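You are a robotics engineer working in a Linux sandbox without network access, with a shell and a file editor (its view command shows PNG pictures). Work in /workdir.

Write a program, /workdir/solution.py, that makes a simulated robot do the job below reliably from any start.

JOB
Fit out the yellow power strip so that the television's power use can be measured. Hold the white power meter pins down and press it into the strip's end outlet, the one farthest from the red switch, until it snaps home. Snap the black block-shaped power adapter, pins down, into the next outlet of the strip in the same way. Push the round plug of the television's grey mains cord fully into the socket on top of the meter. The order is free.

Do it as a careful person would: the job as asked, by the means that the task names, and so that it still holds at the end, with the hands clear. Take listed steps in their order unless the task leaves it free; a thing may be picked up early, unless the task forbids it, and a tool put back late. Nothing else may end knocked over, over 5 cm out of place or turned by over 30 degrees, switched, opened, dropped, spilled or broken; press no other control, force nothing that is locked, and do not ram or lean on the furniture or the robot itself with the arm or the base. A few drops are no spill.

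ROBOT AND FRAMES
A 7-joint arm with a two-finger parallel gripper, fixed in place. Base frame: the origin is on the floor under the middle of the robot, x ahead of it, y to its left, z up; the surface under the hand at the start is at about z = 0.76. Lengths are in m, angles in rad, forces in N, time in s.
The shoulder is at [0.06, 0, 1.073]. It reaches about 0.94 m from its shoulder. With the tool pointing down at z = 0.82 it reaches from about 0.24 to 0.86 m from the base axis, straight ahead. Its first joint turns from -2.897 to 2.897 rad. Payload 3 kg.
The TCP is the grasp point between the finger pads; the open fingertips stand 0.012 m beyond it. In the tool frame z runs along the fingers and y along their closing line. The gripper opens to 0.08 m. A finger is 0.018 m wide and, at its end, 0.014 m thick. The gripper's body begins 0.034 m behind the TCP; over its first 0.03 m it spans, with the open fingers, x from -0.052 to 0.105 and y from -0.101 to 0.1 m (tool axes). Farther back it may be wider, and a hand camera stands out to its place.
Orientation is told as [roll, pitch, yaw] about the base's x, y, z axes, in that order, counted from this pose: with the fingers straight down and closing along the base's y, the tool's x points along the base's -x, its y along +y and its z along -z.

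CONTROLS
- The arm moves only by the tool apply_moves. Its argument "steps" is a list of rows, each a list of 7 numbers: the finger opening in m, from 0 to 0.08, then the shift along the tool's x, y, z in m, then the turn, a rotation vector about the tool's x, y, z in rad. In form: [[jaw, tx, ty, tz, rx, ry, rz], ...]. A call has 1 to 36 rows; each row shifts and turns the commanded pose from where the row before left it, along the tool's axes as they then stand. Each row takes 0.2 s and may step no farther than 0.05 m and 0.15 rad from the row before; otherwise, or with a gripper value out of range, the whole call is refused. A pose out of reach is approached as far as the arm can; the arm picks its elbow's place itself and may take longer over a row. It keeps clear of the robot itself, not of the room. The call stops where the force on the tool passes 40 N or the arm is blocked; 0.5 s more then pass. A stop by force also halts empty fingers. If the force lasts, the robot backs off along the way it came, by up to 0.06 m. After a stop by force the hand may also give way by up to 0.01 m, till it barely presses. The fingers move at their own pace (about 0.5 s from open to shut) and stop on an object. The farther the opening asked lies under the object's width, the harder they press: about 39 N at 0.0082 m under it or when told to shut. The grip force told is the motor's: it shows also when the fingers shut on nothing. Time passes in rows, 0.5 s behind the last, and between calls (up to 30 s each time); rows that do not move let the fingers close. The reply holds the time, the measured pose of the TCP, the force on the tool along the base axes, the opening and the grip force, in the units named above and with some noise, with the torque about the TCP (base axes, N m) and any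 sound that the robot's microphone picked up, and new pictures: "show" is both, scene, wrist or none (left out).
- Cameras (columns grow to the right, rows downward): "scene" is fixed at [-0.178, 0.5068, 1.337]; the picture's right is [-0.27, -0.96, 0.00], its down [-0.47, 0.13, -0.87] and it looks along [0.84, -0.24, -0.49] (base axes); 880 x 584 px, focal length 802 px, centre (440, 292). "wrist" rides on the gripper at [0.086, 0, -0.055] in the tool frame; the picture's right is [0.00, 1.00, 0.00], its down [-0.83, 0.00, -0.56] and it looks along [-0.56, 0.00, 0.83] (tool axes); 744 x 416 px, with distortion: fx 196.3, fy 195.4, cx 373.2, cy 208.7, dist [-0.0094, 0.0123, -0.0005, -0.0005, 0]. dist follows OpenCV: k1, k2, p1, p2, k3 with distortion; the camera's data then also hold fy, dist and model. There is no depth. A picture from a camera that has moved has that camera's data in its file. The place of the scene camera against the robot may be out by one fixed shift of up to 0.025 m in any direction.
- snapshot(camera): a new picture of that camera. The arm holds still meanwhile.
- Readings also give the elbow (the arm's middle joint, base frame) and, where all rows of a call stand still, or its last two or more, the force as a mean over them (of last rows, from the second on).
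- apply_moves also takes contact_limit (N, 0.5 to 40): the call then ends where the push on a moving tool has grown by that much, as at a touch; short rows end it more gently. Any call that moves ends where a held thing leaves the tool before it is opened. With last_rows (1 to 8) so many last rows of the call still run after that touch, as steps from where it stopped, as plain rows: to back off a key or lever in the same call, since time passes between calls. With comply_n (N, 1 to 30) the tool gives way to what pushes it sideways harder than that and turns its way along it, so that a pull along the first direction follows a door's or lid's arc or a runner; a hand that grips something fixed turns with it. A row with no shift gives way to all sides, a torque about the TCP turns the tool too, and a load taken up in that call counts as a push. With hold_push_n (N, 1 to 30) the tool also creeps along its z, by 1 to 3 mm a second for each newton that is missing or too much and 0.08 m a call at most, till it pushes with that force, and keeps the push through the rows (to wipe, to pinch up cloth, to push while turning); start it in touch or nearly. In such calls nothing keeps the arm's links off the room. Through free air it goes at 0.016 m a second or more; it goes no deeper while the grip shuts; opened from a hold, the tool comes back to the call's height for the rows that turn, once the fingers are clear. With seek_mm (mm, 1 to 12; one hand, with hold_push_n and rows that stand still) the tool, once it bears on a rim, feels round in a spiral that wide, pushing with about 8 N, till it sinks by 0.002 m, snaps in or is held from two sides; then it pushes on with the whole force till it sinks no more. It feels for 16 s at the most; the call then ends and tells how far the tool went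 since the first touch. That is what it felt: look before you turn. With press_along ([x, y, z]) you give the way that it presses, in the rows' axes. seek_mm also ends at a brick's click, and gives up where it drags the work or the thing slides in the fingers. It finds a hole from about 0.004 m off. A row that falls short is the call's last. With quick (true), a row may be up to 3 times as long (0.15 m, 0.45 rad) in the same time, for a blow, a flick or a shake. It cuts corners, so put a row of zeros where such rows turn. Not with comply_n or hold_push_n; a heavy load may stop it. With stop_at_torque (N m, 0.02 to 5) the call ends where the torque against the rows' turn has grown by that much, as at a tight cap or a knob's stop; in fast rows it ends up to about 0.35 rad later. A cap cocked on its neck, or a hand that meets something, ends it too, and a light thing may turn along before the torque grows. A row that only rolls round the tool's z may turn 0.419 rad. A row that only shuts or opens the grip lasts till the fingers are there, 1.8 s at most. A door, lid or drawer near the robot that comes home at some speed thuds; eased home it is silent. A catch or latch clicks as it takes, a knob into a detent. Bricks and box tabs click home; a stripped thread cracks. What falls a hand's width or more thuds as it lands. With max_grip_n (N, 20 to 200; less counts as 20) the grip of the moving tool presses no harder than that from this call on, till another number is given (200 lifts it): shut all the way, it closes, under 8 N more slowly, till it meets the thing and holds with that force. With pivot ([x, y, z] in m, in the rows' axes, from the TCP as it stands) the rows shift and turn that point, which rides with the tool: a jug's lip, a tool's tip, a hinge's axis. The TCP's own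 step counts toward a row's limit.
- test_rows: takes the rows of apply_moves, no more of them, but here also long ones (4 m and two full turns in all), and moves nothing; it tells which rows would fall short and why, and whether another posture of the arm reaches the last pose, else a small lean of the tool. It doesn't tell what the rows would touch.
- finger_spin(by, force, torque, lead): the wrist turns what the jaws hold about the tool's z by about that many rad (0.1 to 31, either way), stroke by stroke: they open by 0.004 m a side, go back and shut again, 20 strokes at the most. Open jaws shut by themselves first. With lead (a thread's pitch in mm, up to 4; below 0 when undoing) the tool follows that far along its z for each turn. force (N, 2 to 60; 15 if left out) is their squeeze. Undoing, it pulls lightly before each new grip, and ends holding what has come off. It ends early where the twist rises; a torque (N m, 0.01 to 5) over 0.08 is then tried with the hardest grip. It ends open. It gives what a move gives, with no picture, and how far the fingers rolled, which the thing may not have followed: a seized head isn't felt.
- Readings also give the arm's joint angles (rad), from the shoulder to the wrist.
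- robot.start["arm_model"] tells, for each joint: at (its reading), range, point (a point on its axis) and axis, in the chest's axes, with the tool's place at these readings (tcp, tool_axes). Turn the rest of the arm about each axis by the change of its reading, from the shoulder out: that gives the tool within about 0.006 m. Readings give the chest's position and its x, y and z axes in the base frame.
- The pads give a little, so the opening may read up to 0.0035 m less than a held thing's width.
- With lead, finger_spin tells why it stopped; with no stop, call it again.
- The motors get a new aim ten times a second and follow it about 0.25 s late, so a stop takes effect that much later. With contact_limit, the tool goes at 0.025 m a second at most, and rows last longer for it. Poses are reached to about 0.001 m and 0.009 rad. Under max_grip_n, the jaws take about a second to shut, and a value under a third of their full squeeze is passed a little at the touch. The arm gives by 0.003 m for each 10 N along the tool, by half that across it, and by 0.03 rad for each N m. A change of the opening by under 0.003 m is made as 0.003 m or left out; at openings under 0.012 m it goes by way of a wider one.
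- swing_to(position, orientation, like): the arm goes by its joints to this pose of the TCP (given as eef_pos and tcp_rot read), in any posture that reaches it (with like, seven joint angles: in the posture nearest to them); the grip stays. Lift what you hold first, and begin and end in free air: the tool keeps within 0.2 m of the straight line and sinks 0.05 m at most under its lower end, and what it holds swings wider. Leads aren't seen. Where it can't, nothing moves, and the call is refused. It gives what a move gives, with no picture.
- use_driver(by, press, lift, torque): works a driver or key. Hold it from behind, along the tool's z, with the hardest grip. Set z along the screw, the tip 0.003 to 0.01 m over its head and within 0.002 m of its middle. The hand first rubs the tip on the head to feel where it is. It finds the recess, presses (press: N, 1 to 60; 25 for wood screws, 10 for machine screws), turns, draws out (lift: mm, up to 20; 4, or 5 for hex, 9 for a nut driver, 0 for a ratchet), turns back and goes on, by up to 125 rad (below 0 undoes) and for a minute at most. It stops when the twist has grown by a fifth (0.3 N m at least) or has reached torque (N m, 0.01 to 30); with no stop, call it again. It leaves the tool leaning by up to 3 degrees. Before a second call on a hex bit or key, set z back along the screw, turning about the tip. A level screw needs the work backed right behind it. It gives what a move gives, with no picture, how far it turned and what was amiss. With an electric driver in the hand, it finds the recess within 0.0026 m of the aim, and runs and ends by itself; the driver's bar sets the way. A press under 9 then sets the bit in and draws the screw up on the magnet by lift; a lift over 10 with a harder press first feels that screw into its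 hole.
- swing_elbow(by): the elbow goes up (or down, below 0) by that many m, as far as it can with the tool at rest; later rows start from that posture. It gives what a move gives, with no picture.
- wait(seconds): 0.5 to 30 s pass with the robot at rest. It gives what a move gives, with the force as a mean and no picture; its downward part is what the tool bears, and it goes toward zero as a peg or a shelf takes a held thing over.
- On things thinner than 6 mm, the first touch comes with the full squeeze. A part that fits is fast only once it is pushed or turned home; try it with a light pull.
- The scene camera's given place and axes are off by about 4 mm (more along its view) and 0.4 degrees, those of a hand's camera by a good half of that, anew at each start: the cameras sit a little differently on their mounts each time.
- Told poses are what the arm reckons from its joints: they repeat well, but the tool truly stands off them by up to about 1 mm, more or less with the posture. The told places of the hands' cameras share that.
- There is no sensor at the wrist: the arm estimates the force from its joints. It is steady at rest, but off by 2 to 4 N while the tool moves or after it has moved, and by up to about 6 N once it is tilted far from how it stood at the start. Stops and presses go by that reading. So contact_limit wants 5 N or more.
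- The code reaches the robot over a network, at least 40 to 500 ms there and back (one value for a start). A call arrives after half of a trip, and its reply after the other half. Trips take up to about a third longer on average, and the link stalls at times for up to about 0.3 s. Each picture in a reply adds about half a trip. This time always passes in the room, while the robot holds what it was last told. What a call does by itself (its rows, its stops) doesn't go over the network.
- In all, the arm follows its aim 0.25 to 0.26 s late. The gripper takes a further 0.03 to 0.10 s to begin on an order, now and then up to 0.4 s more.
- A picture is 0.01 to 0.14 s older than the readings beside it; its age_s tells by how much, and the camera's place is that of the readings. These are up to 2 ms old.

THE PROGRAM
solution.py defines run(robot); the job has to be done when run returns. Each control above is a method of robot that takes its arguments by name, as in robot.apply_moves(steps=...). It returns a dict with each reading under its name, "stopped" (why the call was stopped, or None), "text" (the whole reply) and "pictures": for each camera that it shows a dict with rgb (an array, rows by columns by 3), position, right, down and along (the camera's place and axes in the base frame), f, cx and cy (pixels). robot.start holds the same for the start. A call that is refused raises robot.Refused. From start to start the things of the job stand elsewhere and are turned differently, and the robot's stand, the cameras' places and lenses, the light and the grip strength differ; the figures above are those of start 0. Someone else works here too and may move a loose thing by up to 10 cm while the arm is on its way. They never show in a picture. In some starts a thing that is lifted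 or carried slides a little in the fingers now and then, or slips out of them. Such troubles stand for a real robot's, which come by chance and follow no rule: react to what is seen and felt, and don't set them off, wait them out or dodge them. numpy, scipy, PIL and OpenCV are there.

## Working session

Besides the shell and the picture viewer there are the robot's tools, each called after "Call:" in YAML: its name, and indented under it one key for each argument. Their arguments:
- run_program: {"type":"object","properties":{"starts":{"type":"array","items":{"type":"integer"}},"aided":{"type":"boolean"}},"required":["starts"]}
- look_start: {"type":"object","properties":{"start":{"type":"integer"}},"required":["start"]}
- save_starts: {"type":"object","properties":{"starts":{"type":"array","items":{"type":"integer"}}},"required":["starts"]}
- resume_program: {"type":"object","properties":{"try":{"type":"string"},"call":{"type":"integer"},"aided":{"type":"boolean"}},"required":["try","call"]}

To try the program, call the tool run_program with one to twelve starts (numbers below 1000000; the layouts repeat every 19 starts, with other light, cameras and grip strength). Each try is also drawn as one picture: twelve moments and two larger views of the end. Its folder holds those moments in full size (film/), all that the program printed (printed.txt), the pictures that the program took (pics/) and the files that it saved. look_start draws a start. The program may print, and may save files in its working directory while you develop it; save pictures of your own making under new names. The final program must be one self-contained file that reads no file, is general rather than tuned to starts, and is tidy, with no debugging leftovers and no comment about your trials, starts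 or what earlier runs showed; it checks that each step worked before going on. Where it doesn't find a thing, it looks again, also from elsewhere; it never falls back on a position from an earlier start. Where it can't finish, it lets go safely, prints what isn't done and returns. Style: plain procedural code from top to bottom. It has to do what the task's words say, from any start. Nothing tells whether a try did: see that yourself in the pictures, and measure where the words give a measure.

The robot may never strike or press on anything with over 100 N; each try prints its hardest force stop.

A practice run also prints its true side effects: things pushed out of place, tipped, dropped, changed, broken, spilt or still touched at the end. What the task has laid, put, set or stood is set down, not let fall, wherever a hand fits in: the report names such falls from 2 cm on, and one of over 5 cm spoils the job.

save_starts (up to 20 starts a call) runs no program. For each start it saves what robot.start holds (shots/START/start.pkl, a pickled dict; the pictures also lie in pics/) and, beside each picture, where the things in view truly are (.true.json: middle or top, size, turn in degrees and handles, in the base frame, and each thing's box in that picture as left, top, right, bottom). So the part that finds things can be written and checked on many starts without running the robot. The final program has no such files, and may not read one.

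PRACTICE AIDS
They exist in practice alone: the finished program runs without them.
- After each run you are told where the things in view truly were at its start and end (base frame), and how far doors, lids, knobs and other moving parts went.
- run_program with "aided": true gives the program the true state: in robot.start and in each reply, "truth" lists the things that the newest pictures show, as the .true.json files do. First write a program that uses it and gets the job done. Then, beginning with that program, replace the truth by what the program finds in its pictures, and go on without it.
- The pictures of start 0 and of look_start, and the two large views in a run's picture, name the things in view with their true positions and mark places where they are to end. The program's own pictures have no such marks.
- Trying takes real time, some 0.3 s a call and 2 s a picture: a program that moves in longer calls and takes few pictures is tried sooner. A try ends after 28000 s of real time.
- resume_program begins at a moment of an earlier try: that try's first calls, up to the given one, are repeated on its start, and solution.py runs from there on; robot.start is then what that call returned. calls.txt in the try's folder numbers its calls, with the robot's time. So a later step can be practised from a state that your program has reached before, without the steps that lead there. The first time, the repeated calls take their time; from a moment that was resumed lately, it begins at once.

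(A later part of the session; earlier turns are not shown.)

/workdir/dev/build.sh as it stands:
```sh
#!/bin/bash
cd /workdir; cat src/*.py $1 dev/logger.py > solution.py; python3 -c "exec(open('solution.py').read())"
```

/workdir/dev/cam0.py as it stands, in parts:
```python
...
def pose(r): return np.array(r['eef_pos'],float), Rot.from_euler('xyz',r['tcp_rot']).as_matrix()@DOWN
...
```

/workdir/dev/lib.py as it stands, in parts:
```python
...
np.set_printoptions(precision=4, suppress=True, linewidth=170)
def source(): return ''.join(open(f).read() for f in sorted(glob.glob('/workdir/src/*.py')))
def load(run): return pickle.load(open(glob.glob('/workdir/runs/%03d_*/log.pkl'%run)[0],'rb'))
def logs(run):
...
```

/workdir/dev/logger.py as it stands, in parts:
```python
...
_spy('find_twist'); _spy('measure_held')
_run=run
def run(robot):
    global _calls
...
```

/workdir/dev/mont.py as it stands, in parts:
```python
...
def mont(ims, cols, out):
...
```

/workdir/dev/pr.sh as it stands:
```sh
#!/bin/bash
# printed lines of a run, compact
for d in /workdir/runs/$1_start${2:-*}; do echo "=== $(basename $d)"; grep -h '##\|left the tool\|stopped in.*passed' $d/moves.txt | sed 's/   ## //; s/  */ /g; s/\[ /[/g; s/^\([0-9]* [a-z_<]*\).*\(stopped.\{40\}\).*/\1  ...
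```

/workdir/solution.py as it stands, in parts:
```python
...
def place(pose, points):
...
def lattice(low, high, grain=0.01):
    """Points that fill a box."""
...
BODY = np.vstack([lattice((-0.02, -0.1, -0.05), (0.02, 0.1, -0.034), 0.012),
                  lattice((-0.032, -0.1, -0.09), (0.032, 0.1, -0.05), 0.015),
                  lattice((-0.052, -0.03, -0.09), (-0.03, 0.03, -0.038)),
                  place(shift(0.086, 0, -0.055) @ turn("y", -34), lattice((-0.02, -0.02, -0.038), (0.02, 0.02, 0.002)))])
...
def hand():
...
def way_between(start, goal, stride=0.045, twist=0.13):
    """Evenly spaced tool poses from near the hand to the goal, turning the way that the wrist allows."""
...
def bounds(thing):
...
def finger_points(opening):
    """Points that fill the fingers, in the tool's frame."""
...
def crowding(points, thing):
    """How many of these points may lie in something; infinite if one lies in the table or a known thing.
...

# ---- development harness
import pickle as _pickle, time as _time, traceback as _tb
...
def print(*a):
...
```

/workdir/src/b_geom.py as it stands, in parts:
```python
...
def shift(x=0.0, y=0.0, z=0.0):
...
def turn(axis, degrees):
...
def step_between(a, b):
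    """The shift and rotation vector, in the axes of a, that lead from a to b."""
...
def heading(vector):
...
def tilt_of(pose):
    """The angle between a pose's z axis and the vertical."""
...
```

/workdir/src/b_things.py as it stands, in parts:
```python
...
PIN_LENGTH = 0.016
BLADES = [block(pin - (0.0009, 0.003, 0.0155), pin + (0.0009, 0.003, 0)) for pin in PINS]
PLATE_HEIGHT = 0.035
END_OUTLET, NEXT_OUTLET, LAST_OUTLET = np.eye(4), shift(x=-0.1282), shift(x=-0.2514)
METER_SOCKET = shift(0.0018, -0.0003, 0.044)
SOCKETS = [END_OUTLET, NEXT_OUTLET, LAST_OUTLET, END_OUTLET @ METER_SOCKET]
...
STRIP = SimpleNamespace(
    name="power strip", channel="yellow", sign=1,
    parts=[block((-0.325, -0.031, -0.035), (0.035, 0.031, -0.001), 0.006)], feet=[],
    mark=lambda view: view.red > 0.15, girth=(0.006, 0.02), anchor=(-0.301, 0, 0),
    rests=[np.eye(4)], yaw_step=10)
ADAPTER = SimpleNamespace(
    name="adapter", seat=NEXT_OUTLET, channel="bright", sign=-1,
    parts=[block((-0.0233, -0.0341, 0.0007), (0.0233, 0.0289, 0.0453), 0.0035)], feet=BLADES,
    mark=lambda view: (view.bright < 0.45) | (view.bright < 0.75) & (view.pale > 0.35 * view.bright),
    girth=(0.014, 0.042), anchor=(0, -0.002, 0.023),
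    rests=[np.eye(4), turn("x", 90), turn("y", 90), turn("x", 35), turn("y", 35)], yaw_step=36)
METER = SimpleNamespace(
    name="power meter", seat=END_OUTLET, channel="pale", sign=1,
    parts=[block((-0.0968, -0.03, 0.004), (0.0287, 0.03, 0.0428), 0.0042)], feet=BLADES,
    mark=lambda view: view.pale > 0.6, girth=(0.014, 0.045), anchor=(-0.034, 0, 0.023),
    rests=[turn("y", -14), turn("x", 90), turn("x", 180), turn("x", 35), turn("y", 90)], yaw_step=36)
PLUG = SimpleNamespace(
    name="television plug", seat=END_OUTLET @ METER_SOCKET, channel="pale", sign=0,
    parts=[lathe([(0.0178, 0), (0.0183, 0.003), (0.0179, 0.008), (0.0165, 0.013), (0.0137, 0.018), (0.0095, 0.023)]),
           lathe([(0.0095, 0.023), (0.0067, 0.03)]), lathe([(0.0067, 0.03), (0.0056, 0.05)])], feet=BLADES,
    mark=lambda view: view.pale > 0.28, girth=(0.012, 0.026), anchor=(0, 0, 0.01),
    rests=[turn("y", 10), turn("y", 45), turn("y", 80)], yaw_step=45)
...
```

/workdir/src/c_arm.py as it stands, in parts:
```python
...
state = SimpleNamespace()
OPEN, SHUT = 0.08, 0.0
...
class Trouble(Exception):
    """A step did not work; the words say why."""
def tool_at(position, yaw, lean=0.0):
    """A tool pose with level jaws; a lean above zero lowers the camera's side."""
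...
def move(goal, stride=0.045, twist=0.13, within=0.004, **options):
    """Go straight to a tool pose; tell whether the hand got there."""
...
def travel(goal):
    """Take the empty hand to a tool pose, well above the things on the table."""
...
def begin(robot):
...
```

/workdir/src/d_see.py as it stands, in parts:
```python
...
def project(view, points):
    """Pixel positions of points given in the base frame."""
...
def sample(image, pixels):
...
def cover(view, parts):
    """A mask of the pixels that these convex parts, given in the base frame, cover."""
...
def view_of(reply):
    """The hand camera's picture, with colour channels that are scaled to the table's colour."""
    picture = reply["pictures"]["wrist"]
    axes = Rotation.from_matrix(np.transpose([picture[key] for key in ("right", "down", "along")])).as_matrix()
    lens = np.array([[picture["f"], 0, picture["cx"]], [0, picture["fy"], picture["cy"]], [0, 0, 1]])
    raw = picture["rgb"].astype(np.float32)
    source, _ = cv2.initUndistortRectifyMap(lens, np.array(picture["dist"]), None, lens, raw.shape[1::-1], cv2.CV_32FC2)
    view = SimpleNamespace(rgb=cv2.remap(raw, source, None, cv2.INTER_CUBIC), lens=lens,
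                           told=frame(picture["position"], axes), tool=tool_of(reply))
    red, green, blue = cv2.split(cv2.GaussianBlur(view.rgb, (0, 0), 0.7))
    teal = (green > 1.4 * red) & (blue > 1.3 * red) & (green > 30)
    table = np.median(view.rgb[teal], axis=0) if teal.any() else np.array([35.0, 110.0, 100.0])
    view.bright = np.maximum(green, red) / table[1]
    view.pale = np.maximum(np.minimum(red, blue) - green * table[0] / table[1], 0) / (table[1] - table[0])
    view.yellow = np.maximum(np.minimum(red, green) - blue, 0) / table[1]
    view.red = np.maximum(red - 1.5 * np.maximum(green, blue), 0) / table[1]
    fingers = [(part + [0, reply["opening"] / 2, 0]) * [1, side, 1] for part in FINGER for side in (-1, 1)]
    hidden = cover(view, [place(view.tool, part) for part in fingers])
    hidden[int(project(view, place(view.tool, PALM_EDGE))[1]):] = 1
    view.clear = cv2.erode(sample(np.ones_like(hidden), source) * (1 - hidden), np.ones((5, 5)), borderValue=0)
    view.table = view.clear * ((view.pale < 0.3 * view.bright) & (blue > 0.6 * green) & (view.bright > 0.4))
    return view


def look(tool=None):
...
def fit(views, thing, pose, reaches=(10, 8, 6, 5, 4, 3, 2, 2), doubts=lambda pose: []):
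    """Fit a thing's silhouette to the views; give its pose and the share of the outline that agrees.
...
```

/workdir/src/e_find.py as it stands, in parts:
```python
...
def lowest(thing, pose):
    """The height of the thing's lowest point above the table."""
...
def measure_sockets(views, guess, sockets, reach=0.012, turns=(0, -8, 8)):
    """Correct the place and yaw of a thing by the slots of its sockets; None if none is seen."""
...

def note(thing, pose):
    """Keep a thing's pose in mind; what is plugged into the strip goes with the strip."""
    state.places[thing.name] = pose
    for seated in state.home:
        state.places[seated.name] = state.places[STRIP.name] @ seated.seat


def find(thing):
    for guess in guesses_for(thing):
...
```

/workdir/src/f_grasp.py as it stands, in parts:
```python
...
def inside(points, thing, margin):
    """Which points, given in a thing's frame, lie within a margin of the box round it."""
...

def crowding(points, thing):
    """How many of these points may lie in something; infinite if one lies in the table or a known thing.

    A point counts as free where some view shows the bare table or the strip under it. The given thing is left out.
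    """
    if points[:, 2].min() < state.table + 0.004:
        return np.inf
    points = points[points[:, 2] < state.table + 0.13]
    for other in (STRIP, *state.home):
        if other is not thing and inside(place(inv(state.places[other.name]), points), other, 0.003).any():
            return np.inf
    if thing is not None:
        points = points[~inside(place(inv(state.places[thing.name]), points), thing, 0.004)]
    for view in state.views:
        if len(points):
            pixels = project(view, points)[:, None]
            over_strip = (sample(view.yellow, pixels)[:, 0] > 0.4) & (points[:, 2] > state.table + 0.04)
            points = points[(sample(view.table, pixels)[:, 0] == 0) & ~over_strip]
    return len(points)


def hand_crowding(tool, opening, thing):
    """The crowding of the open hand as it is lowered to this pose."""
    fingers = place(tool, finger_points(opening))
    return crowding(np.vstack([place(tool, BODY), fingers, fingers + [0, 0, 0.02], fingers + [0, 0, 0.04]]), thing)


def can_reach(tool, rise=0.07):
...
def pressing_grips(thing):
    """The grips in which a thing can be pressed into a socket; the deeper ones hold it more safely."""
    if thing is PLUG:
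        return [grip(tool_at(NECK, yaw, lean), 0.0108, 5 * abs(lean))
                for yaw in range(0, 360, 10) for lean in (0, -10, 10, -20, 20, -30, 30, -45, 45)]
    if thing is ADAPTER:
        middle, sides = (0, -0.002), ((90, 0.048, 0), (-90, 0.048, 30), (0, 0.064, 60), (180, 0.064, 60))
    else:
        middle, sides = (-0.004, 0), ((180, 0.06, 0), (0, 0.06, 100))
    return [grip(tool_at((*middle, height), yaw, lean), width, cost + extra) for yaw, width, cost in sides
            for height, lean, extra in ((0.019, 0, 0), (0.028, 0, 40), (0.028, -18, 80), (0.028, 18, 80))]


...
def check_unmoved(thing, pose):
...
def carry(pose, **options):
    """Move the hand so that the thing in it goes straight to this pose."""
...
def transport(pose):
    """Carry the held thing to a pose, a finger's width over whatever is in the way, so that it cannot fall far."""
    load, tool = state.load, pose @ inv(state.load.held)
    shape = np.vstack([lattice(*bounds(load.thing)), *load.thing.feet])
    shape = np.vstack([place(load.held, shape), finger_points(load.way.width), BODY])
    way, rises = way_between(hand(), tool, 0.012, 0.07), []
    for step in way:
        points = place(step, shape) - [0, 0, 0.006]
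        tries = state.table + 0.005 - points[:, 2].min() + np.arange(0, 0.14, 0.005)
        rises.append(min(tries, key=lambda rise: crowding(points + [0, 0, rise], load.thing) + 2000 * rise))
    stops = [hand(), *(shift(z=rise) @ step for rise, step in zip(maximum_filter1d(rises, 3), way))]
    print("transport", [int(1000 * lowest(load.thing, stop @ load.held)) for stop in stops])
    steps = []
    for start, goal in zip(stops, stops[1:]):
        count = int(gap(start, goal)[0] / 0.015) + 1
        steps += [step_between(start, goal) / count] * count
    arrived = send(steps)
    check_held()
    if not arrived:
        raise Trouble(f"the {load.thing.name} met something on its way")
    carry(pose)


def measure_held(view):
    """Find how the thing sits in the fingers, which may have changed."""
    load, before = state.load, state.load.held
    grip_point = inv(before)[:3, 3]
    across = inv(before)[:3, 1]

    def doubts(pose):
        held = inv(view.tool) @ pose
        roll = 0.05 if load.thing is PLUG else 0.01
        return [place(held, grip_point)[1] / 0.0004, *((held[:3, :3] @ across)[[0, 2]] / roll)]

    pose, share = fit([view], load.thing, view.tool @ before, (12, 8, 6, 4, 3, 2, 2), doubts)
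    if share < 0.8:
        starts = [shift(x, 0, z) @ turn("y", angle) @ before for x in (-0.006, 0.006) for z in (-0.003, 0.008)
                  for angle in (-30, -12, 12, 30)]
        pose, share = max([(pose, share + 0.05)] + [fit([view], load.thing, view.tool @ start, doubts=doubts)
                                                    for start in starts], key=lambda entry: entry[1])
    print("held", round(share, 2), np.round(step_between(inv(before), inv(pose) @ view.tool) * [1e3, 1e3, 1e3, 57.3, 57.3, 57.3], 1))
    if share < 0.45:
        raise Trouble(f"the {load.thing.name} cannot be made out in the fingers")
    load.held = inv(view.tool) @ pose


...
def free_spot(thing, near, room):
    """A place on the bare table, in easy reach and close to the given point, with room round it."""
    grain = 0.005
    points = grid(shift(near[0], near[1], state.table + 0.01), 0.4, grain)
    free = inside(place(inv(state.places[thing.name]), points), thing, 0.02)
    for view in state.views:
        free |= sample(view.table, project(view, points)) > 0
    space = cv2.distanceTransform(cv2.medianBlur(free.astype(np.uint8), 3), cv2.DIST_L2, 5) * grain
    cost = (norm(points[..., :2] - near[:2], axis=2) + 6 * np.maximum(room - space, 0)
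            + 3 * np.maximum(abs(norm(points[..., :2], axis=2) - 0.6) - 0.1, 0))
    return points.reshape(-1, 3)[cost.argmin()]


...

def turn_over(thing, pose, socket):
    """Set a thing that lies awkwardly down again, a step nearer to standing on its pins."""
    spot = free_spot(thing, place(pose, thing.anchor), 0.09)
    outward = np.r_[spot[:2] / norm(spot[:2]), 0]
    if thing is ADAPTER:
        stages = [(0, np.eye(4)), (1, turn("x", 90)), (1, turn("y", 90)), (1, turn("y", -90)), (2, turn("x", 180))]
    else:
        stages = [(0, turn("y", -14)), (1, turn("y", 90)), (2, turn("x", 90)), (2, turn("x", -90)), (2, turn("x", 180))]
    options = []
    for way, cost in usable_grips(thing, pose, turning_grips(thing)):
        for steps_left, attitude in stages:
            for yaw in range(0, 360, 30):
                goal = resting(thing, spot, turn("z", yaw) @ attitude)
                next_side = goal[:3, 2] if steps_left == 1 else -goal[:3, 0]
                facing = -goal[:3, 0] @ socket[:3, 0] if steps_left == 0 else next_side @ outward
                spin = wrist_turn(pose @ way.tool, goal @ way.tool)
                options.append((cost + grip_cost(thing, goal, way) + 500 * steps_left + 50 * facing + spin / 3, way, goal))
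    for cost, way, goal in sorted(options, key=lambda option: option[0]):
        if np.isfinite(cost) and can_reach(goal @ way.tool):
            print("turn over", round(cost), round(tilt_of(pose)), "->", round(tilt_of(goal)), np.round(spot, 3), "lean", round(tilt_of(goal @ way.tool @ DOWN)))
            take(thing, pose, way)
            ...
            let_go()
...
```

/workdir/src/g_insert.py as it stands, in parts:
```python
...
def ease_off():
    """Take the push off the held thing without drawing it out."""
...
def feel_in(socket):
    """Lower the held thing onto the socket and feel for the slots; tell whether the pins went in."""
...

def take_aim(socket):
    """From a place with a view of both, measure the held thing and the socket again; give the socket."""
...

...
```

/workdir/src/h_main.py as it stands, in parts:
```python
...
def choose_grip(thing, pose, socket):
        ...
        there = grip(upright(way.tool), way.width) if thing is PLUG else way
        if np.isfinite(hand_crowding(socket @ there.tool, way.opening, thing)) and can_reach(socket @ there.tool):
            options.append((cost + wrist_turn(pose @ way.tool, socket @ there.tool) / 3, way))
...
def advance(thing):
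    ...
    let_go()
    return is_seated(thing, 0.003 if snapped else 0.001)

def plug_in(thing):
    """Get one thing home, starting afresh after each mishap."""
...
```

```bash
cd /workdir; dev/pr.sh 019 '*' 'side view\|unmoved\|signs' | cut -c1-150
```

```text
=== 019_start1
inspect adapter 0.87 [0.379 0.506 0.799] 1 -0.001
depth [-59.6 -112.2 -20. 0.4 -0.8 -12. ]
take adapter yaw 45.0 lean 1 theta 0 crowd 4
transport [0, 15, 17, 17, 12, 12, 12, 12, 12]
held 0.98 [-0.1 -0.6 1. 0.2 -1. -0.1]
Starting afresh: the socket is no longer where it was.
transport [13, 11, 11, 11, 11, 11, 16, 16, 16]
inspect adapter 0.85 [0.379 0.506 0.799] 0 -0.001
depth [-59.8 -112. -20.2 0.3 -0.2 -12.1]
take adapter yaw 45.0 lean 0 theta 0 crowd 13
transport [-1, 14, 16, 17, 17, 17, 17, 16, 17]
held 0.98 [0.3 -0.5 1.5 0.1 0. -0.2]
Starting afresh: the socket is no longer where it was.
transport [14, 21, 21, 20, 11, 11, 11, 11, 11]
inspect adapter 0.87 [0.378 0.504 0.799] 0 -0.001
depth [-59.9 -113.3 -20.1 0.2 -0.3 -12.1]
take adapter yaw 45.0 lean 0 theta 0 crowd 14
transport [0, 11, 12, 14, 16, 17, 14, 16, 17]
held 0.5 [-2.4 -0.8 -14.5 0.3 2.2 -0.2]
Starting afresh: the socket is no longer where it was.
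transport [0, 11, 12, 14, 16, 17, 17, 12, 12]
inspect adapter 0.85 [0.374 0.508 0.799] 1 -0.001
depth [-65.3 -113.1 -20.1 0.4 -0.3 -12.3]
take adapter yaw 45.0 lean 1 theta 0 crowd 17
transport [-1, 11, 14, 16, 17, 17, 14, 16, 17]
held 0.98 [0.2 -0.7 1.5 0.3 -0. -0.1]
Starting afresh: the socket is no longer where it was.
transport [14, 21, 20, 15, 11, 11, 11, 11, 11]
inspect adapter 0.85 [0.374 0.507 0.799] 0 -0.001
depth [-64.9 -113.5 -20. 0.3 -0.4 -12.4]
take adapter yaw 45.0 lean 0 theta 0 crowd 11
transport [0, 16, 17, 17, 17, 12, 12, 14, 16]
held 0.97 [0.7 -0.3 1.1 0.1 -0.1 -0.1]
Starting afresh: the socket is no longer where it was.
transport [13, 21, 20, 15, 11, 11, 16, 15, 15]
inspect adapter 0.86 [0.374 0.506 0.799] 0 -0.001
depth [-64.2 -113.5 -20. 0.4 -0.3 -12.4]
take adapter yaw 45.0 lean 1 theta 0 crowd 14
transport [0, 11, 14, 16, 17, 12, 12, 14, 16]
held 0.97 [0.1 -0.5 0.8 0. -0.6 -0. ]
Starting afresh: the socket is no longer where it was.
transport [13, 21, 20, 15, 11, 11, 16, 16, 15]
inspect power meter 0.98 [0.408 0.36 0.793] 165 -0.002
depth [-48.6 -234. -16.9 -2.8 -14.6 -18.9]
take power meter yaw 128.0 lean 3 theta 18 crowd 25
transport [-1, 17, 19, 18, 12, 11, 11, 11, 11, 11, 11, 11, 11, 11, 12]
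held 0.65 [-0.3 -0.8 -1.7 -0.3 -2.1 -0.1]
Starting afresh: the socket is no longer where it was.
transport [10, 11, 11, 11, 11, 11, 11, 11, 11, 11, 11, 11, 18, 18, 17]
inspect power meter 0.98 [0.406 0.36 0.792] 15 -0.016
depth [-50.3 -235.4 -17.1 -2.5 -14.5 -19.5]
take power meter yaw 127.0 lean 3 theta 18 crowd 29
transport [-2, 17, 19, 19, 17, 11, 11, 11, 11, 11, 11, 11, 11, 11, 11, 11]
held 0.62 [0.4 -0.5 -0.3 0.3 -1.2 -0.5]
socket [-0.4 1.1 0. 0. 0. 0.6]
transport [11, 11, 77, 80, 84, 84, 85, 89, 84, 84, 80]
held 0.68 [-0.1 -0.5 -1.1 -0.2 -0.1 -0.1]
touch 15.4
seek [2.1 -2.2 1. -0.1 -1.3 0.2] it sank and bears again, or is held from t
press 32 snap -0.4 [-3.7, -2.8, 2.5]
seated power meter 0.92
depth [2. -2.5 0.8 -0.5 -0.1 0.5]
inspect adapter 0.86 [0.375 0.506 0.799] 1 -0.001
depth [-64. -112.7 -20.1 0.7 0.1 -12.2]
take adapter yaw -45.0 lean 1 theta 0 crowd 13
transport [0, 11, 12, 12, 12, 12, 12, 12, 12]
held 0.93 [-0.1 -0. 1.1 -0.4 2.1 0.3]
socket [-0.5 0.7 0. 0. 0. 0.2]
transport [13, 11, 14, 67, 70, 74, 74, 49, 49, 49, 51]
held 0.86 [-0.1 0.1 -0. 0.2 -0.4 0. ]
touch 16.4
seek [1. -1.6 6.6 1. 1. -0.1] it sank and bears again, or is held from t
press 32 snap 1.4 [0.1, 2.5, 1.3]
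seated adapter 0.8
depth [-2.7 -0.5 1.3 1.3 6.6 -0.3]
inspect television plug 0.87 [0.589 0.22 0.782] 53 -0.002
depth [138.9 -230.7 -63.9 36.8 46.2 -89.1]
twist 0.6 7.19 4.39 yaw -70
 truth plug: dyaw 2 tilt 52/54 d [-1. -1. 0.]
take television plug yaw -104.0 lean 54 theta 0 crowd 1
transport [0, 16, 18, 17, 16, 15, 15, 14, 13, 14, 14, 14, 14, 14, 14, 14, 14, 14, 17, 21, 26, 61, 66, 81, 86, 90, 95, 95]
held 0.86 [-11. 0. 0.4 -0.9 18.7 -0.1]
 truth plug: dyaw 12 tilt 5/19 d [-2. 2. 1.]
socket [0.2 -0.2 0. 0. 0. 1.4]
transport [87, 95, 95, 96, 104, 105, 107]
held 0.81 [0.3 0. 0.2 -0.1 -0.4 0.5]
 truth plug: dyaw 11 tilt 14/1 d [-2. 2. 1.]
touch 18.8
seek [-4.5 -1.1 16.3 0.3 0. 0.1] 
held 0.73 [0.1 0.1 0.6 0.1 -6.5 0.4]
 truth plug: dyaw 14 tilt 21/7 d [-3. 2. 3.]
touch 19.1
seek [-7.2 -1.9 17.2 0.9 0.3 1.7] 
held 0.78 [1.7 0. 0. 0.6 -5.7 0. ]
 truth plug: dyaw 17 tilt 21/6 d [-1. 2. 2.]
touch 18.6
seek [-5.5 -2. 15.6 0. 0.6 0.9] 
held 0.77 [9.6 -0. 0.4 -0.3 -18.3 -0. ]
 truth plug: dyaw 9 tilt 18/19 d [-0. 0. 2.]
touch 17.4
seek [2.1 -0.3 17.1 0.3 -0. -0.1] 
held 0.88 [1. 0.1 0.3 -0.1 -3.1 0.2]
 truth plug: dyaw 25 tilt 1/3 d [-1. 0. 1.]
touch 17.7
seek [-2.7 0.6 7.7 0.3 0.1 0.5] it sank and bears again, or is held from t
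press 32 snap 1.5 [-3.9, -9.2, 30.1]
seated television plug 0.84
depth [-0.9 1.4 -0.6 -0.5 -0.5 -2.8]
The adapter is plugged in.
The power meter is plugged in.
The television plug is plugged in.
=== 019_start2
inspect adapter 0.85 [0.451 0.507 0.798] 1 -0.001
depth [-60.7 -111.9 -19.9 0.7 0.3 -12.2]
take adapter yaw 45.0 lean 1 theta 0 crowd 12
transport [0, 10, 12, 14, 16, 17, 12, 14, 16]
held 0.98 [-0.3 0.1 0.8 -0.3 -0.5 0.1]
socket [-0.1 0.1 0. 0. 0. -0.1]
transport [13, 16, 19, 27, 31, 42, 46, 49, 49, 49, 51]
held 0.8 [-0.5 0.1 -0.1 -0. 0.2 -0. ]
touch 12.6
seek [0.4 -1.6 6.4 0.4 0. 0.1] it sank and bears again, or is held from t
press 32 snap 0.4 [-6.9, -9.4, 27.2]
seated adapter 0.78
depth [0. 0.3 0. 0.5 0.6 0.2]
inspect power meter 0.95 [0.48 0.36 0.791] 15 -0.003
depth [-48.7 -234.7 -17.3 -3.4 -14.6 -18.9]
take power meter yaw -52.0 lean 15 theta 0 crowd 22
transport [-2, 17, 19, 19, 12, 11, 11, 11, 11, 11, 11, 11, 12, 12, 12]
held 0.82 [-30.6 -0.7 0.7 0.1 -0.4 0.7]
socket [-0.4 0.2 0. 0. 0. -0. ]
transport [12, 11, 17, 67, 71, 74, 74, 74, 74, 59, 61]
held 0.83 [0.1 -0.2 -0.6 0.1 -0.1 -0.4]
touch 15.1
seek [-4.5 -1.7 15.1 0.5 -0.4 -0.4] 
held 0.81 [-4. 0.1 0.3 -0. 5.1 -0.2]
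touch 15.2
seek [-2. 1.8 15.3 0.3 0. 0.6] 
held 0.84 [3.3 0.1 0. -0. 0.1 0. ]
touch 15.4
seek [-0.3 -0.3 14.8 0.3 -0.2 -0.1] 
Starting afresh: the pins of the power meter do not find the slots.
transport [46, 62, 77, 77, 77, 77, 82, 80, 79, 49, 12, 12, 12, 12, 12, 12, 12, 12, 13, 14, 14, 19, 17]
inspect power meter 0.94 [0.498 0.338 0.792] 166 -0.002
depth [-21.8 -245.2 -17.5 -2.8 -14.2 -19.2]
take power meter yaw -52.0 lean 14 theta 0 crowd 47
Starting afresh: the power meter is no longer where it was.
inspect power meter 0.98 [0.498 0.338 0.791] 15 -0.002
depth [-21.7 -245.1 -17.2 -2.4 -14.8 -19.1]
take power meter yaw 128.0 lean 15 theta 0 crowd 50
transport [-2, 17, 19, 19, 17, 11, 15, 16, 25, 30, 35, 45, 45, 46, 46, 46]
186 transport<take_aim<insert<advance<plug_in stopped in row 12: the held thing left the tool
Starting afresh: the power meter is not between the fingers.
inspect power meter 0.97 [0.581 0.408 0.794] 41 -0.003
depth [7.8 -144.4 -18.3 -41. 0.3 -1.1]
Starting afresh: there is no way to take hold of the power meter.
inspect power meter 0.91 [0.581 0.408 0.794] 41 -0.0
depth [7.9 -144.5 -18.2 -41.4 0.3 -1.1]
Starting afresh: there is no way to take hold of the power meter.
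inspect power meter 0.9 [0.581 0.407 0.794] 41 -0.002
depth [8.4 -144.8 -18.2 -41.3 0.4 -1.1]
Starting afresh: there is no way to take hold of the power meter.
inspect power meter 0.91 [0.581 0.407 0.794] 41 -0.0
depth [8. -144.8 -18.2 -41.5 0.3 -1.1]
Starting afresh: there is no way to take hold of the power meter.
inspect power meter 0.92 [0.581 0.407 0.794] 41 -0.003
depth [8.1 -144.9 -18.1 -41.3 0.2 -1.1]
Starting afresh: there is no way to take hold of the power meter.
inspect power meter 0.91 [0.581 0.408 0.793] 41 -0.003
depth [8. -144.9 -18.4 -41.3 0.3 -1.1]
Starting afresh: there is no way to take hold of the power meter.
inspect power meter 0.93 [0.581 0.408 0.794] 42 -0.0
depth [7.8 -145. -17.9 -41.6 0.3 -1.1]
Starting afresh: there is no way to take hold of the power meter.
inspect power meter 0.92 [0.581 0.408 0.794] 41 -0.002
depth [8.2 -144.7 -18.1 -41.5 0.3 -1.1]
Starting afresh: there is no way to take hold of the power meter.
inspect power meter 0.91 [0.581 0.407 0.794] 41 -0.0
depth [8.2 -145.1 -18.3 -41.5 0.2 -1.1]
Starting afresh: there is no way to take hold of the power meter.
The adapter is plugged in.
The power meter is NOT plugged in.
The television plug is NOT plugged in.
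```

```bash
cd /workdir; python3 - <<'E'
p='dev/logger.py'; s=open(p).read()
s=s.replace("_run=run\n",'''_mh=measure_held
def measure_held(view):
    w,k,r=state.robot.log[-1]; l=state.load
    state.robot.log[-1]=('held '+w,dict(k,before=l.held.copy(),mount=state.mount.copy(),thing=l.thing.name,width=l.way.width),r)
    return _mh(view)
_run=run
''')
open(p,'w').write(s)
E
cd dev; grep -h 'look<take_aim\|look<insert' ../runs/019_start1/moves.txt | cut -d' ' -f1 | tr '\n' ' '; echo;  grep -h 'look<take_aim\|look<insert' ../runs/019_start2/moves.txt | cut -d' ' -f1 | tr '\n' ' '; cat > t15.py <<'E'
from t13 import *
A=logs(19); ims=[]
for s,ks in ((1,(0,2,6,7,11)),(2,(2,))):
    L=A[s]; idx=[i for i,(w,k,r) in enumerate(L) if w.startswith('look<take_aim') or w.startswith('look<insert')]
    for k in ks:
        im=L[idx[k]][2]['pictures']['wrist']['rgb'][...,::-1]; im=(255*(im/255)**0.7).astype(np.uint8); ims.append(cv2.resize(im[:330,120:620],None,fx=.8,fy=.8))
mont(ims,3,'../v/a.png')
E
python3 t15.py
```

```text
45 77 109 141 173 205 239 271 274 321 324 397 400 411 422 432 441 
45 48 104 107 115 125 
```

View /workdir/v/a.png

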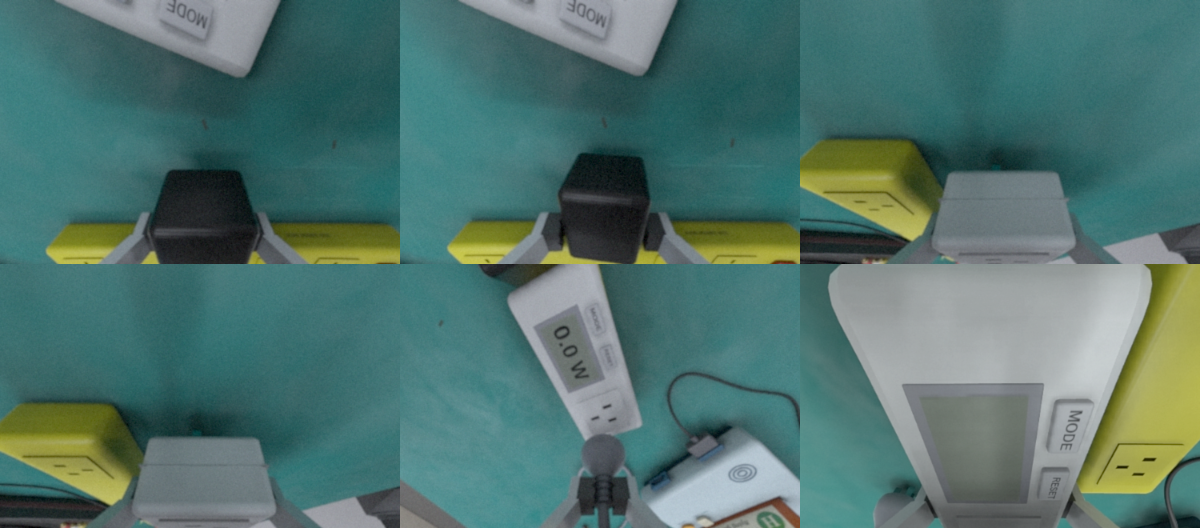

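```bash
cd /workdir/dev; cat > replay.py <<'E'
from lib import *
import cv2
class Stop(BaseException): pass
class Fake:
    class Refused(Exception): pass
    def __init__(s,L): s.L=L; s.i=0; s.start=L[0][2]
    def _n(s,**k):
        s.i+=1
        if s.i>=len(s.L): raise Stop
        return s.L[s.i][2]
    apply_moves=swing_to=_n
def replay(run,start,hook,upto,patch=''):
    """replay with the run's own solution; stop on entering function hook after call index upto; gives globals and args"""
    d=glob.glob('/workdir/runs/%03d_start%d'%(run,start))[0]; src=open(d+'/solution.py').read().split('# ---- development harness')[0]
    G={'print':lambda *a:None}; exec(src,G); F=Fake(pickle.load(open(d+'/log.pkl','rb'))); f=G[hook]; box=[]
    def g(*a,**k):
        if F.i>=upto: box.append(a); raise Stop
        return f(*a,**k)
    G[hook]=g
    try: G['run'](F)
    except Stop: pass
    G[hook]=f; G['print']=print
    return G,box[0] if box else None,F
E
cat > t16.py <<'E'
from replay import *
G,(pose,),F=replay(19,2,'transport',104); globals().update(G)
load=state.load; tool=pose@inv(load.held)
body=place(load.held,np.vstack([lattice(*bounds(load.thing)),*load.thing.feet]))
for step in way_between(hand(),tool,.012,.07)[::2]:
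    z0=state.table+0.005-(place(step,body)[:,2].min()-.006)
    print([[crowding(place(step,P)+[0,0,z0-.006+r],load.thing) for P in (body,finger_points(.06),BODY)] for r in (0,.02,.04,.06)])
ims=[]
for v in list(state.views)[:5]:
    im=v.rgb[...,::-1].clip(0,255).astype(np.uint8).copy(); im[(v.table==0)&~(v.yellow>.4)]//=4; ims.append(cv2.resize(im,None,fx=.55,fy=.55))
mont(ims,3,'../v/a.png')
E
python3 t16.py
```

```text
[[0, 0, 11], [0, 0, 3], [0, 0, 7], [0, 0, 0]]
[[1, inf, 22], [3, 0, 17], [3, 0, 19], [7, 0, 0]]
[[inf, inf, 65], [inf, 0, 38], [inf, 0, 35], [10, 0, 0]]
[[inf, inf, 98], [inf, 0, 71], [inf, 6, 53], [10, 7, 0]]
[[inf, inf, 133], [inf, 3, 101], [3, 13, 61], [9, 18, 0]]
```

View /workdir/v/a.png

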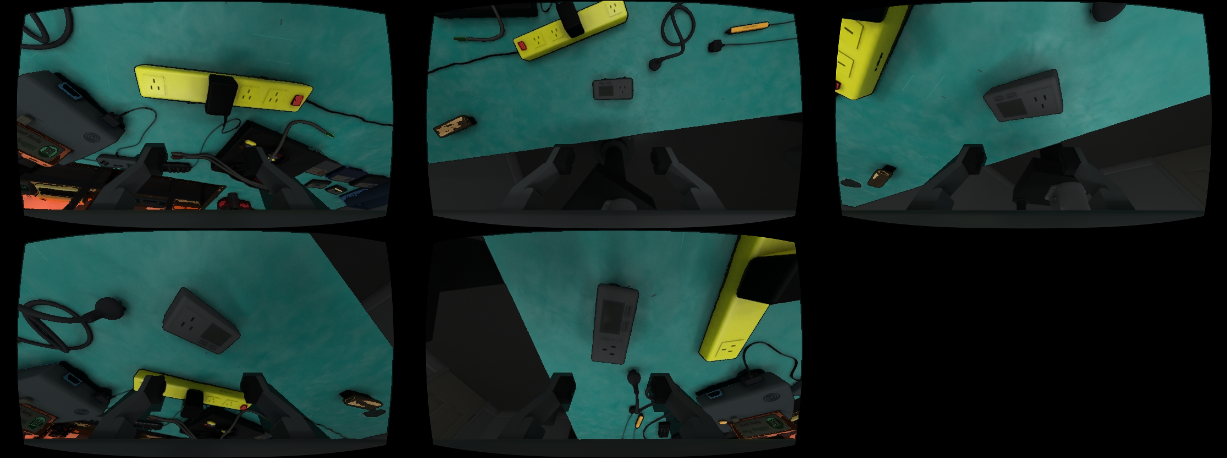

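```bash
cd /workdir; python3 - <<'E'
def sub(p,*pairs):
    p='/workdir/src/'+p; s=open(p).read()
    for a,b in pairs:
        if isinstance(a,tuple):
            i=s.index(a[0]); j=s.index(a[1],i) if a[1] else len(s); s=s[:i]+b+s[j:]
        else:
            assert a in s,a; s=s.replace(a,b)
    open(p,'w').write(s)
import inspect
open('/workdir/dev/ed.py','w').write('''def sub(p,*pairs):
    p='/workdir/src/'+p; s=open(p).read()
    for a,b in pairs:
        if isinstance(a,tuple):
            i=s.index(a[0]); j=s.index(a[1],i) if a[1] else len(s); s=s[:i]+b+s[j:]
        else:
            assert a in s,a; s=s.replace(a,b)
    open(p,'w').write(s)
''')
sub('b_things.py',("PLATE_HEIGHT = 0.035\n","PLATE_HEIGHT = 0.035\nCEILING = 0.13  # no loose thing on the table is taller\n"))
sub('d_see.py',(("    view.table = ","    return view"),'''    bare = (view.pale < 0.3 * view.bright) & (blue > 0.6 * green) & (view.bright > 0.4)
    view.room = view.clear * np.float32(np.where(bare, CEILING, (view.yellow > 0.35) * (CEILING - PLATE_HEIGHT)))
'''),('''    """The hand camera's picture, with colour channels that are scaled to the table's colour."""''','''    """The hand camera's picture, with colour channels that are scaled to the table's colour.

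    clear marks what the hand does not hide; room tells how far down from the ceiling each line of sight is free.
    """'''))
sub('e_find.py',('''            note(thing, pose)
            return pose
''','''            note(thing, pose)
            for known in (thing, *state.home):
                parts = [place(state.places[known.name], part) for part in known.parts]
                room = state.table + CEILING - np.vstack(parts)[:, 2].max()
                for view in state.views:
                    view.room = np.maximum(view.room, np.float32(room) * (cover(view, parts) & view.clear))
            return pose
'''))
sub('f_grasp.py',(("def crowding(","def hand_crowding"),'''def collides(points, thing):
    """Whether one of the points lies in the table, the strip or what is plugged in, leaving out the given thing."""
    return points[:, 2].min() < state.table + 0.004 or any(
        inside(place(inv(state.places[other.name]), points), other, 0.003).any()
        for other in (STRIP, *state.home) if other is not thing)


def crowding(points, thing):
    """How many of the points no view shows to be in free air; infinite if they collide with what is known."""
    if collides(points, thing):
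        return np.inf
    if thing is not None:
        points = points[~inside(place(inv(state.places[thing.name]), points), thing, 0.005)]
    for view in state.views:
        if len(points):
            room = sample(view.room, project(view, points)[:, None])[:, 0]
            points = points[points[:, 2] < state.table + CEILING - room]
    return len(points)


'''),
(("    shape = np.vstack([place(load.held, shape), finger_points","    stops = "),'''    shape = np.vstack([place(load.held, shape), finger_points(load.way.width)])
    way, rises = way_between(hand(), tool, 0.012, 0.07), []
    for step in way:
        points, body = (place(shift(z=-0.006) @ step, part) for part in (shape, BODY))
        tries = state.table + 0.005 - points[:, 2].min() + np.arange(0, 0.14, 0.005)
        rises.append(min(tries, key=lambda rise: np.inf if collides(body + [0, 0, rise], load.thing)
                         else crowding(points + [0, 0, rise], load.thing) + 2000 * rise))
'''),
(("    grip_point = inv(before)","    print(\"held\""),'''    grip_point, across = inv(before)[:3, 3], inv(before)[:3, 1]
    play, roll = (0.0003, 0.05) if load.thing is PLUG else (0.001, 0.01)

    def doubts(pose):
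        held = inv(view.tool) @ pose
        return [*(place(held, grip_point)[:2] / [play, 0.0004]), *((held[:3, :3] @ across)[[0, 2]] / roll)]

    pose, share = fit([view], load.thing, view.tool @ before, (12, 8, 6, 4, 3, 2, 2), doubts)
    if share < 0.8:
        starts = [shift(z=slide) @ turn("y", angle) @ before for slide in (0, 0.008, 0.016) for angle in (-25, -10, 0, 10, 25)]
        pose, share = max([(pose, share + 0.05)] + [fit([view], load.thing, view.tool @ start, doubts=doubts)
                                                    for start in starts], key=lambda entry: entry[1])
'''),("share < 0.45:\n        raise Trouble(f\"the {load","share < 0.35:\n        raise Trouble(f\"the {load"),
("free |= sample(view.table, project(view, points)) > 0","free |= sample(view.room, project(view, points)) > CEILING - 0.01"),
("def turn_over(",'''def tip_up(pose):
    """Tip the meter, which lies on its side or leans to it, back onto its pins with the fingertips."""
    edge = place(pose, (-0.012, 0.024 * np.sign(pose[2, 1]), 0.043))
    ahead = -np.r_[pose[:2, 2] / norm(pose[:2, 2]), 0]
    height = lowest(METER, pose) + state.table + 0.062
    tips = [np.r_[(edge + along * ahead)[:2], z] for along, z in ((-0.028, edge[2] - 0.005), (0.01, height), (0.065, height))]
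    for yaw in (0, 180):
        stroke = [tool_at(tip + [0, 0, 0.012], heading(ahead) + yaw) for tip in tips]
        if all(can_reach(tool) and hand_crowding(tool, SHUT, METER) < 70 for tool in stroke):
            print("tip up", round(tilt_of(pose)))
            state.jaw = SHUT
            travel(shift(z=0.07) @ stroke[0])
            check_unmoved(METER, pose)
            if not all(move(tool, stride=0.01, contact_limit=8) for tool in stroke):
                raise Trouble("the fingers met something while tipping the meter")
            move(shift(z=0.07) @ hand(), within=0.01)
            return True
    return False


def turn_over('''))
sub('g_insert.py',(("def take_aim(",None),'''def approach(socket):
    """Carry the held thing to just over the socket, checking on the way how it is held; give the socket's pose."""
    load, thing = state.load, state.load.thing
    over = shift(z=PIN_LENGTH + 0.012)
    if thing is PLUG:
        transport(socket @ shift(*(-0.024 * inv(load.held)[:2, 0])) @ over)
        seen = measure_sockets([look()], socket, [np.eye(4)])
        if seen is None:
            raise Trouble("the meter's socket is no longer where it was")
    else:
        transport(socket @ shift(0.01, 0.1 * np.sign((inv(socket) @ load.taken)[1, 3]), -PLATE_HEIGHT) @ over)
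        measure_held(look())
        transport(socket @ over)
        seen = measure_sockets([look()], socket, [inv(thing.seat) @ outlet for outlet in SOCKETS[:3]])
    print("socket", seen is not None and np.round(step_between(socket, seen) * [1e3, 1e3, 1e3, 57.3, 57.3, 57.3], 1))
    return socket if seen is None else seen


def insert(socket):
    """Carry the held thing to the socket and get its pins into the slots; give the socket's pose."""
    load, socket = state.load, approach(socket)
    note(STRIP, socket @ inv(load.thing.seat))
    for twist in (0, 7, -14, 21, -28, 35, -42) if load.thing is PLUG else (0, 0, 0):
        measure_held(look())
        load.held = load.held @ turn("z", twist)
        carry(socket @ shift(z=PIN_LENGTH + 0.01))
        if feel_in(socket):
            return socket
        ease_off()
        carry(shift(z=0.012) @ hand() @ load.held)
    raise Trouble(f"the pins of the {load.thing.name} do not find the slots")


'''))
sub('h_main.py',("        if np.isfinite(hand_crowding(socket @ there.tool, way.opening, thing)) and can_reach(socket @ there.tool):","        if np.isfinite(hand_crowding(socket @ there.tool, way.opening, thing)) and can_reach(socket @ there.tool):"),
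('''    if thing is PLUG:
        pose = find_twist''','''    if depth < 0.002:
        return True
    if thing is PLUG:
        pose = find_twist'''),
('''        turn_over(thing, pose, socket)
''','''        if not (thing is METER and abs(pose[2, 1]) > 0.4 and pose[2, 2] > -0.3 and tip_up(pose)):
            turn_over(thing, pose, socket)
'''),("0.003 if snapped else 0.001","0.0035 if snapped else 0.002"))
E
cat > dev/d5.py <<'E'
def run(robot):
    begin(robot); move(shift(z=0.08)@hand())
    find(STRIP); state.home.append(ADAPTER); note(STRIP,state.places[STRIP.name])
    plug_in(METER)
E
dev/build.sh dev/d5.py
```

```text
(no output)
```

Call:
resume_program:
  try: "017_start2"
  call: 88
  aided: true

```text
start 2: the program ran to its end; ended at 453 s after 160 calls; force stops 0; side effects: power meter tipped; picture: runs/020_start2/film.png
truly, at the start (base frame, m): second board outlet middle [0.564, 0.57, 0.794], turned -33.0 degrees; right board outlet middle [0.671, 0.5, 0.794], turned -33.0 degrees; television plug middle [0.629, 0.297, 0.793], turned -51.0 degrees; meter outlet middle [0.498, 0.336, 0.82], turned -52.0 degrees; meter reset key middle [0.487, 0.381, 0.81], slid to -0.0 (shut 0.0, open 0.001); meter mode key middle [0.473, 0.4, 0.804], slid to -0.0 (shut 0.0, open 0.001); power meter middle [0.48, 0.359, 0.782], turned -52.0 degrees; power adapter middle [0.45, 0.506, 0.791], turned -45.0 degrees; power board switch middle [0.418, 0.664, 0.796], turned to 12.0 degrees (shut -12.0, open 12.0); power board middle [0.549, 0.579, 0.777], turned -33.0 degrees
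truly, at the end (base frame, m): right board outlet middle [0.671, 0.5, 0.794], turned -33.0 degrees; television plug middle [0.629, 0.297, 0.793], turned -51.0 degrees; meter outlet middle [0.473, 0.316, 0.787], turned 177.0 degrees; meter mode key middle [0.472, 0.296, 0.854], slid to -0.0 (shut 0.0, open 0.001); meter reset key middle [0.472, 0.296, 0.83], slid to -0.0 (shut 0.0, open 0.001); power meter middle [0.502, 0.316, 0.823], turned 177.0 degrees; power adapter middle [0.562, 0.568, 0.811], turned -33.0 degrees; power board middle [0.55, 0.579, 0.777], turned -33.0 degrees; power board switch middle [0.418, 0.664, 0.796], turned to 12.0 degrees (shut -12.0, open 12.0); gamepad plug middle [0.826, 0.521, 0.791], turned -91.0 degrees
truly, parts that move: meter reset key slides from 0 (shut) to 1 (open) mm: -0 at the start, -0 to -0 on the way, -0 at the end; meter mode key slides from 0 (shut) to 1 (open) mm: -0 at the start, -0 to -0 on the way, -0 at the end; power board switch turns from -12 (shut) to 12 (open) degrees: 12 at the start, 12 to 12 on the way, 12 at the end; console power switch slides from 0 (shut) to 12 (open) mm: 12 at the start, 12 to 12 on the way, 12 at the end; console reset button slides from 0 (shut) to 3 (open) mm: -0 at the start, -0 to -0 on the way, -0 at the end; universal remote mute key slides from 0 (shut) to 1 (open) mm: -0 at the start, -0 to -0 on the way, -0 at the end; universal remote louder key slides from 0 (shut) to 1 (open) mm: -0 at the start, -0 to -0 on the way, -0 at the end
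```

```bash
cd /workdir; dev/pr.sh 020 '*' 'side view\|unmoved\|signs' | cut -c1-150 | head -50
```

```text
=== 020_start2
inspect power meter 0.86 [0.531 0.35 0.79 ] 90 -0.0
depth [-6.8 -232.1 -5. -89.8 9. -9.1]
tip up 90
inspect power meter 0.88 [0.522 0.342 0.791] 90 0.0
depth [-13.1 -246.7 -4.6 -89.6 12.8 -12.9]
tip up 90
inspect power meter 0.89 [0.513 0.334 0.791] 90 0.0
depth [-18.1 -258.8 -4.7 -88.9 16.1 -16.4]
tip up 90
inspect power meter 0.86 [0.5 0.326 0.79 ] 91 -0.0
depth [-28.7 -275.6 -4.6 -88.7 21.7 -21.9]
turn over 623 91 -> 90 [0.5 0.326 0.77 ] lean 45
take power meter yaw 120.0 lean 45 theta 90 crowd 0
transport [0, 11, 11, 12, 12, 13, 13, 13, 14, 14, 14, 15, 15, 15, 15, 14, 14, 14, 14, 14, 14, 14, 14, 14, 14, 14, 14, 14, 14, 14, 15, 15, 15, 15]
inspect power meter 0.81 [0.492 0.315 0.822] 90 -0.002
depth [-26.4 -252.5 -7.9 126.1 2.7 -126.5]
turn over 469 90 -> 90 [0.492 0.315 0.77 ] lean 0
take power meter yaw 59.0 lean 0 theta 90 crowd 0
transport [-2, 11, 12, 12, 12, 12, 12, 12, 12, 12]
139 transport<set_down<turn_over<advance<plug_in stopped in row 9: the held thing left the tool;
Starting afresh: the power meter is not between the fingers.
inspect power meter 0.85 [0.493 0.315 0.821] 90 -0.002
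depth [-29. -239.5 -7.7 108.9 32.3 -108.4]
turn over 458 90 -> 90 [0.493 0.315 0.77 ] lean 0
take power meter yaw 180.0 lean 0 theta 90 crowd 0
transport [-1, 11, 22]
```

```bash
cd /workdir; wc -l src/*; cat dev/build.sh; ls; ls tries 2>/dev/null | tail -20
```

```text
   17 src/a_head.py
   71 src/b_geom.py
   51 src/b_things.py
  148 src/c_arm.py
  213 src/d_see.py
  207 src/e_find.py
  269 src/f_grasp.py
   72 src/f_plug.py
   87 src/g_insert.py
   92 src/h_main.py
 1227 total
#!/bin/bash
cd /workdir; cat src/*.py $1 dev/logger.py > solution.py; python3 -c "exec(open('solution.py').read())"
dev
pics
runs
shots
solution.py
src
start0
v
```

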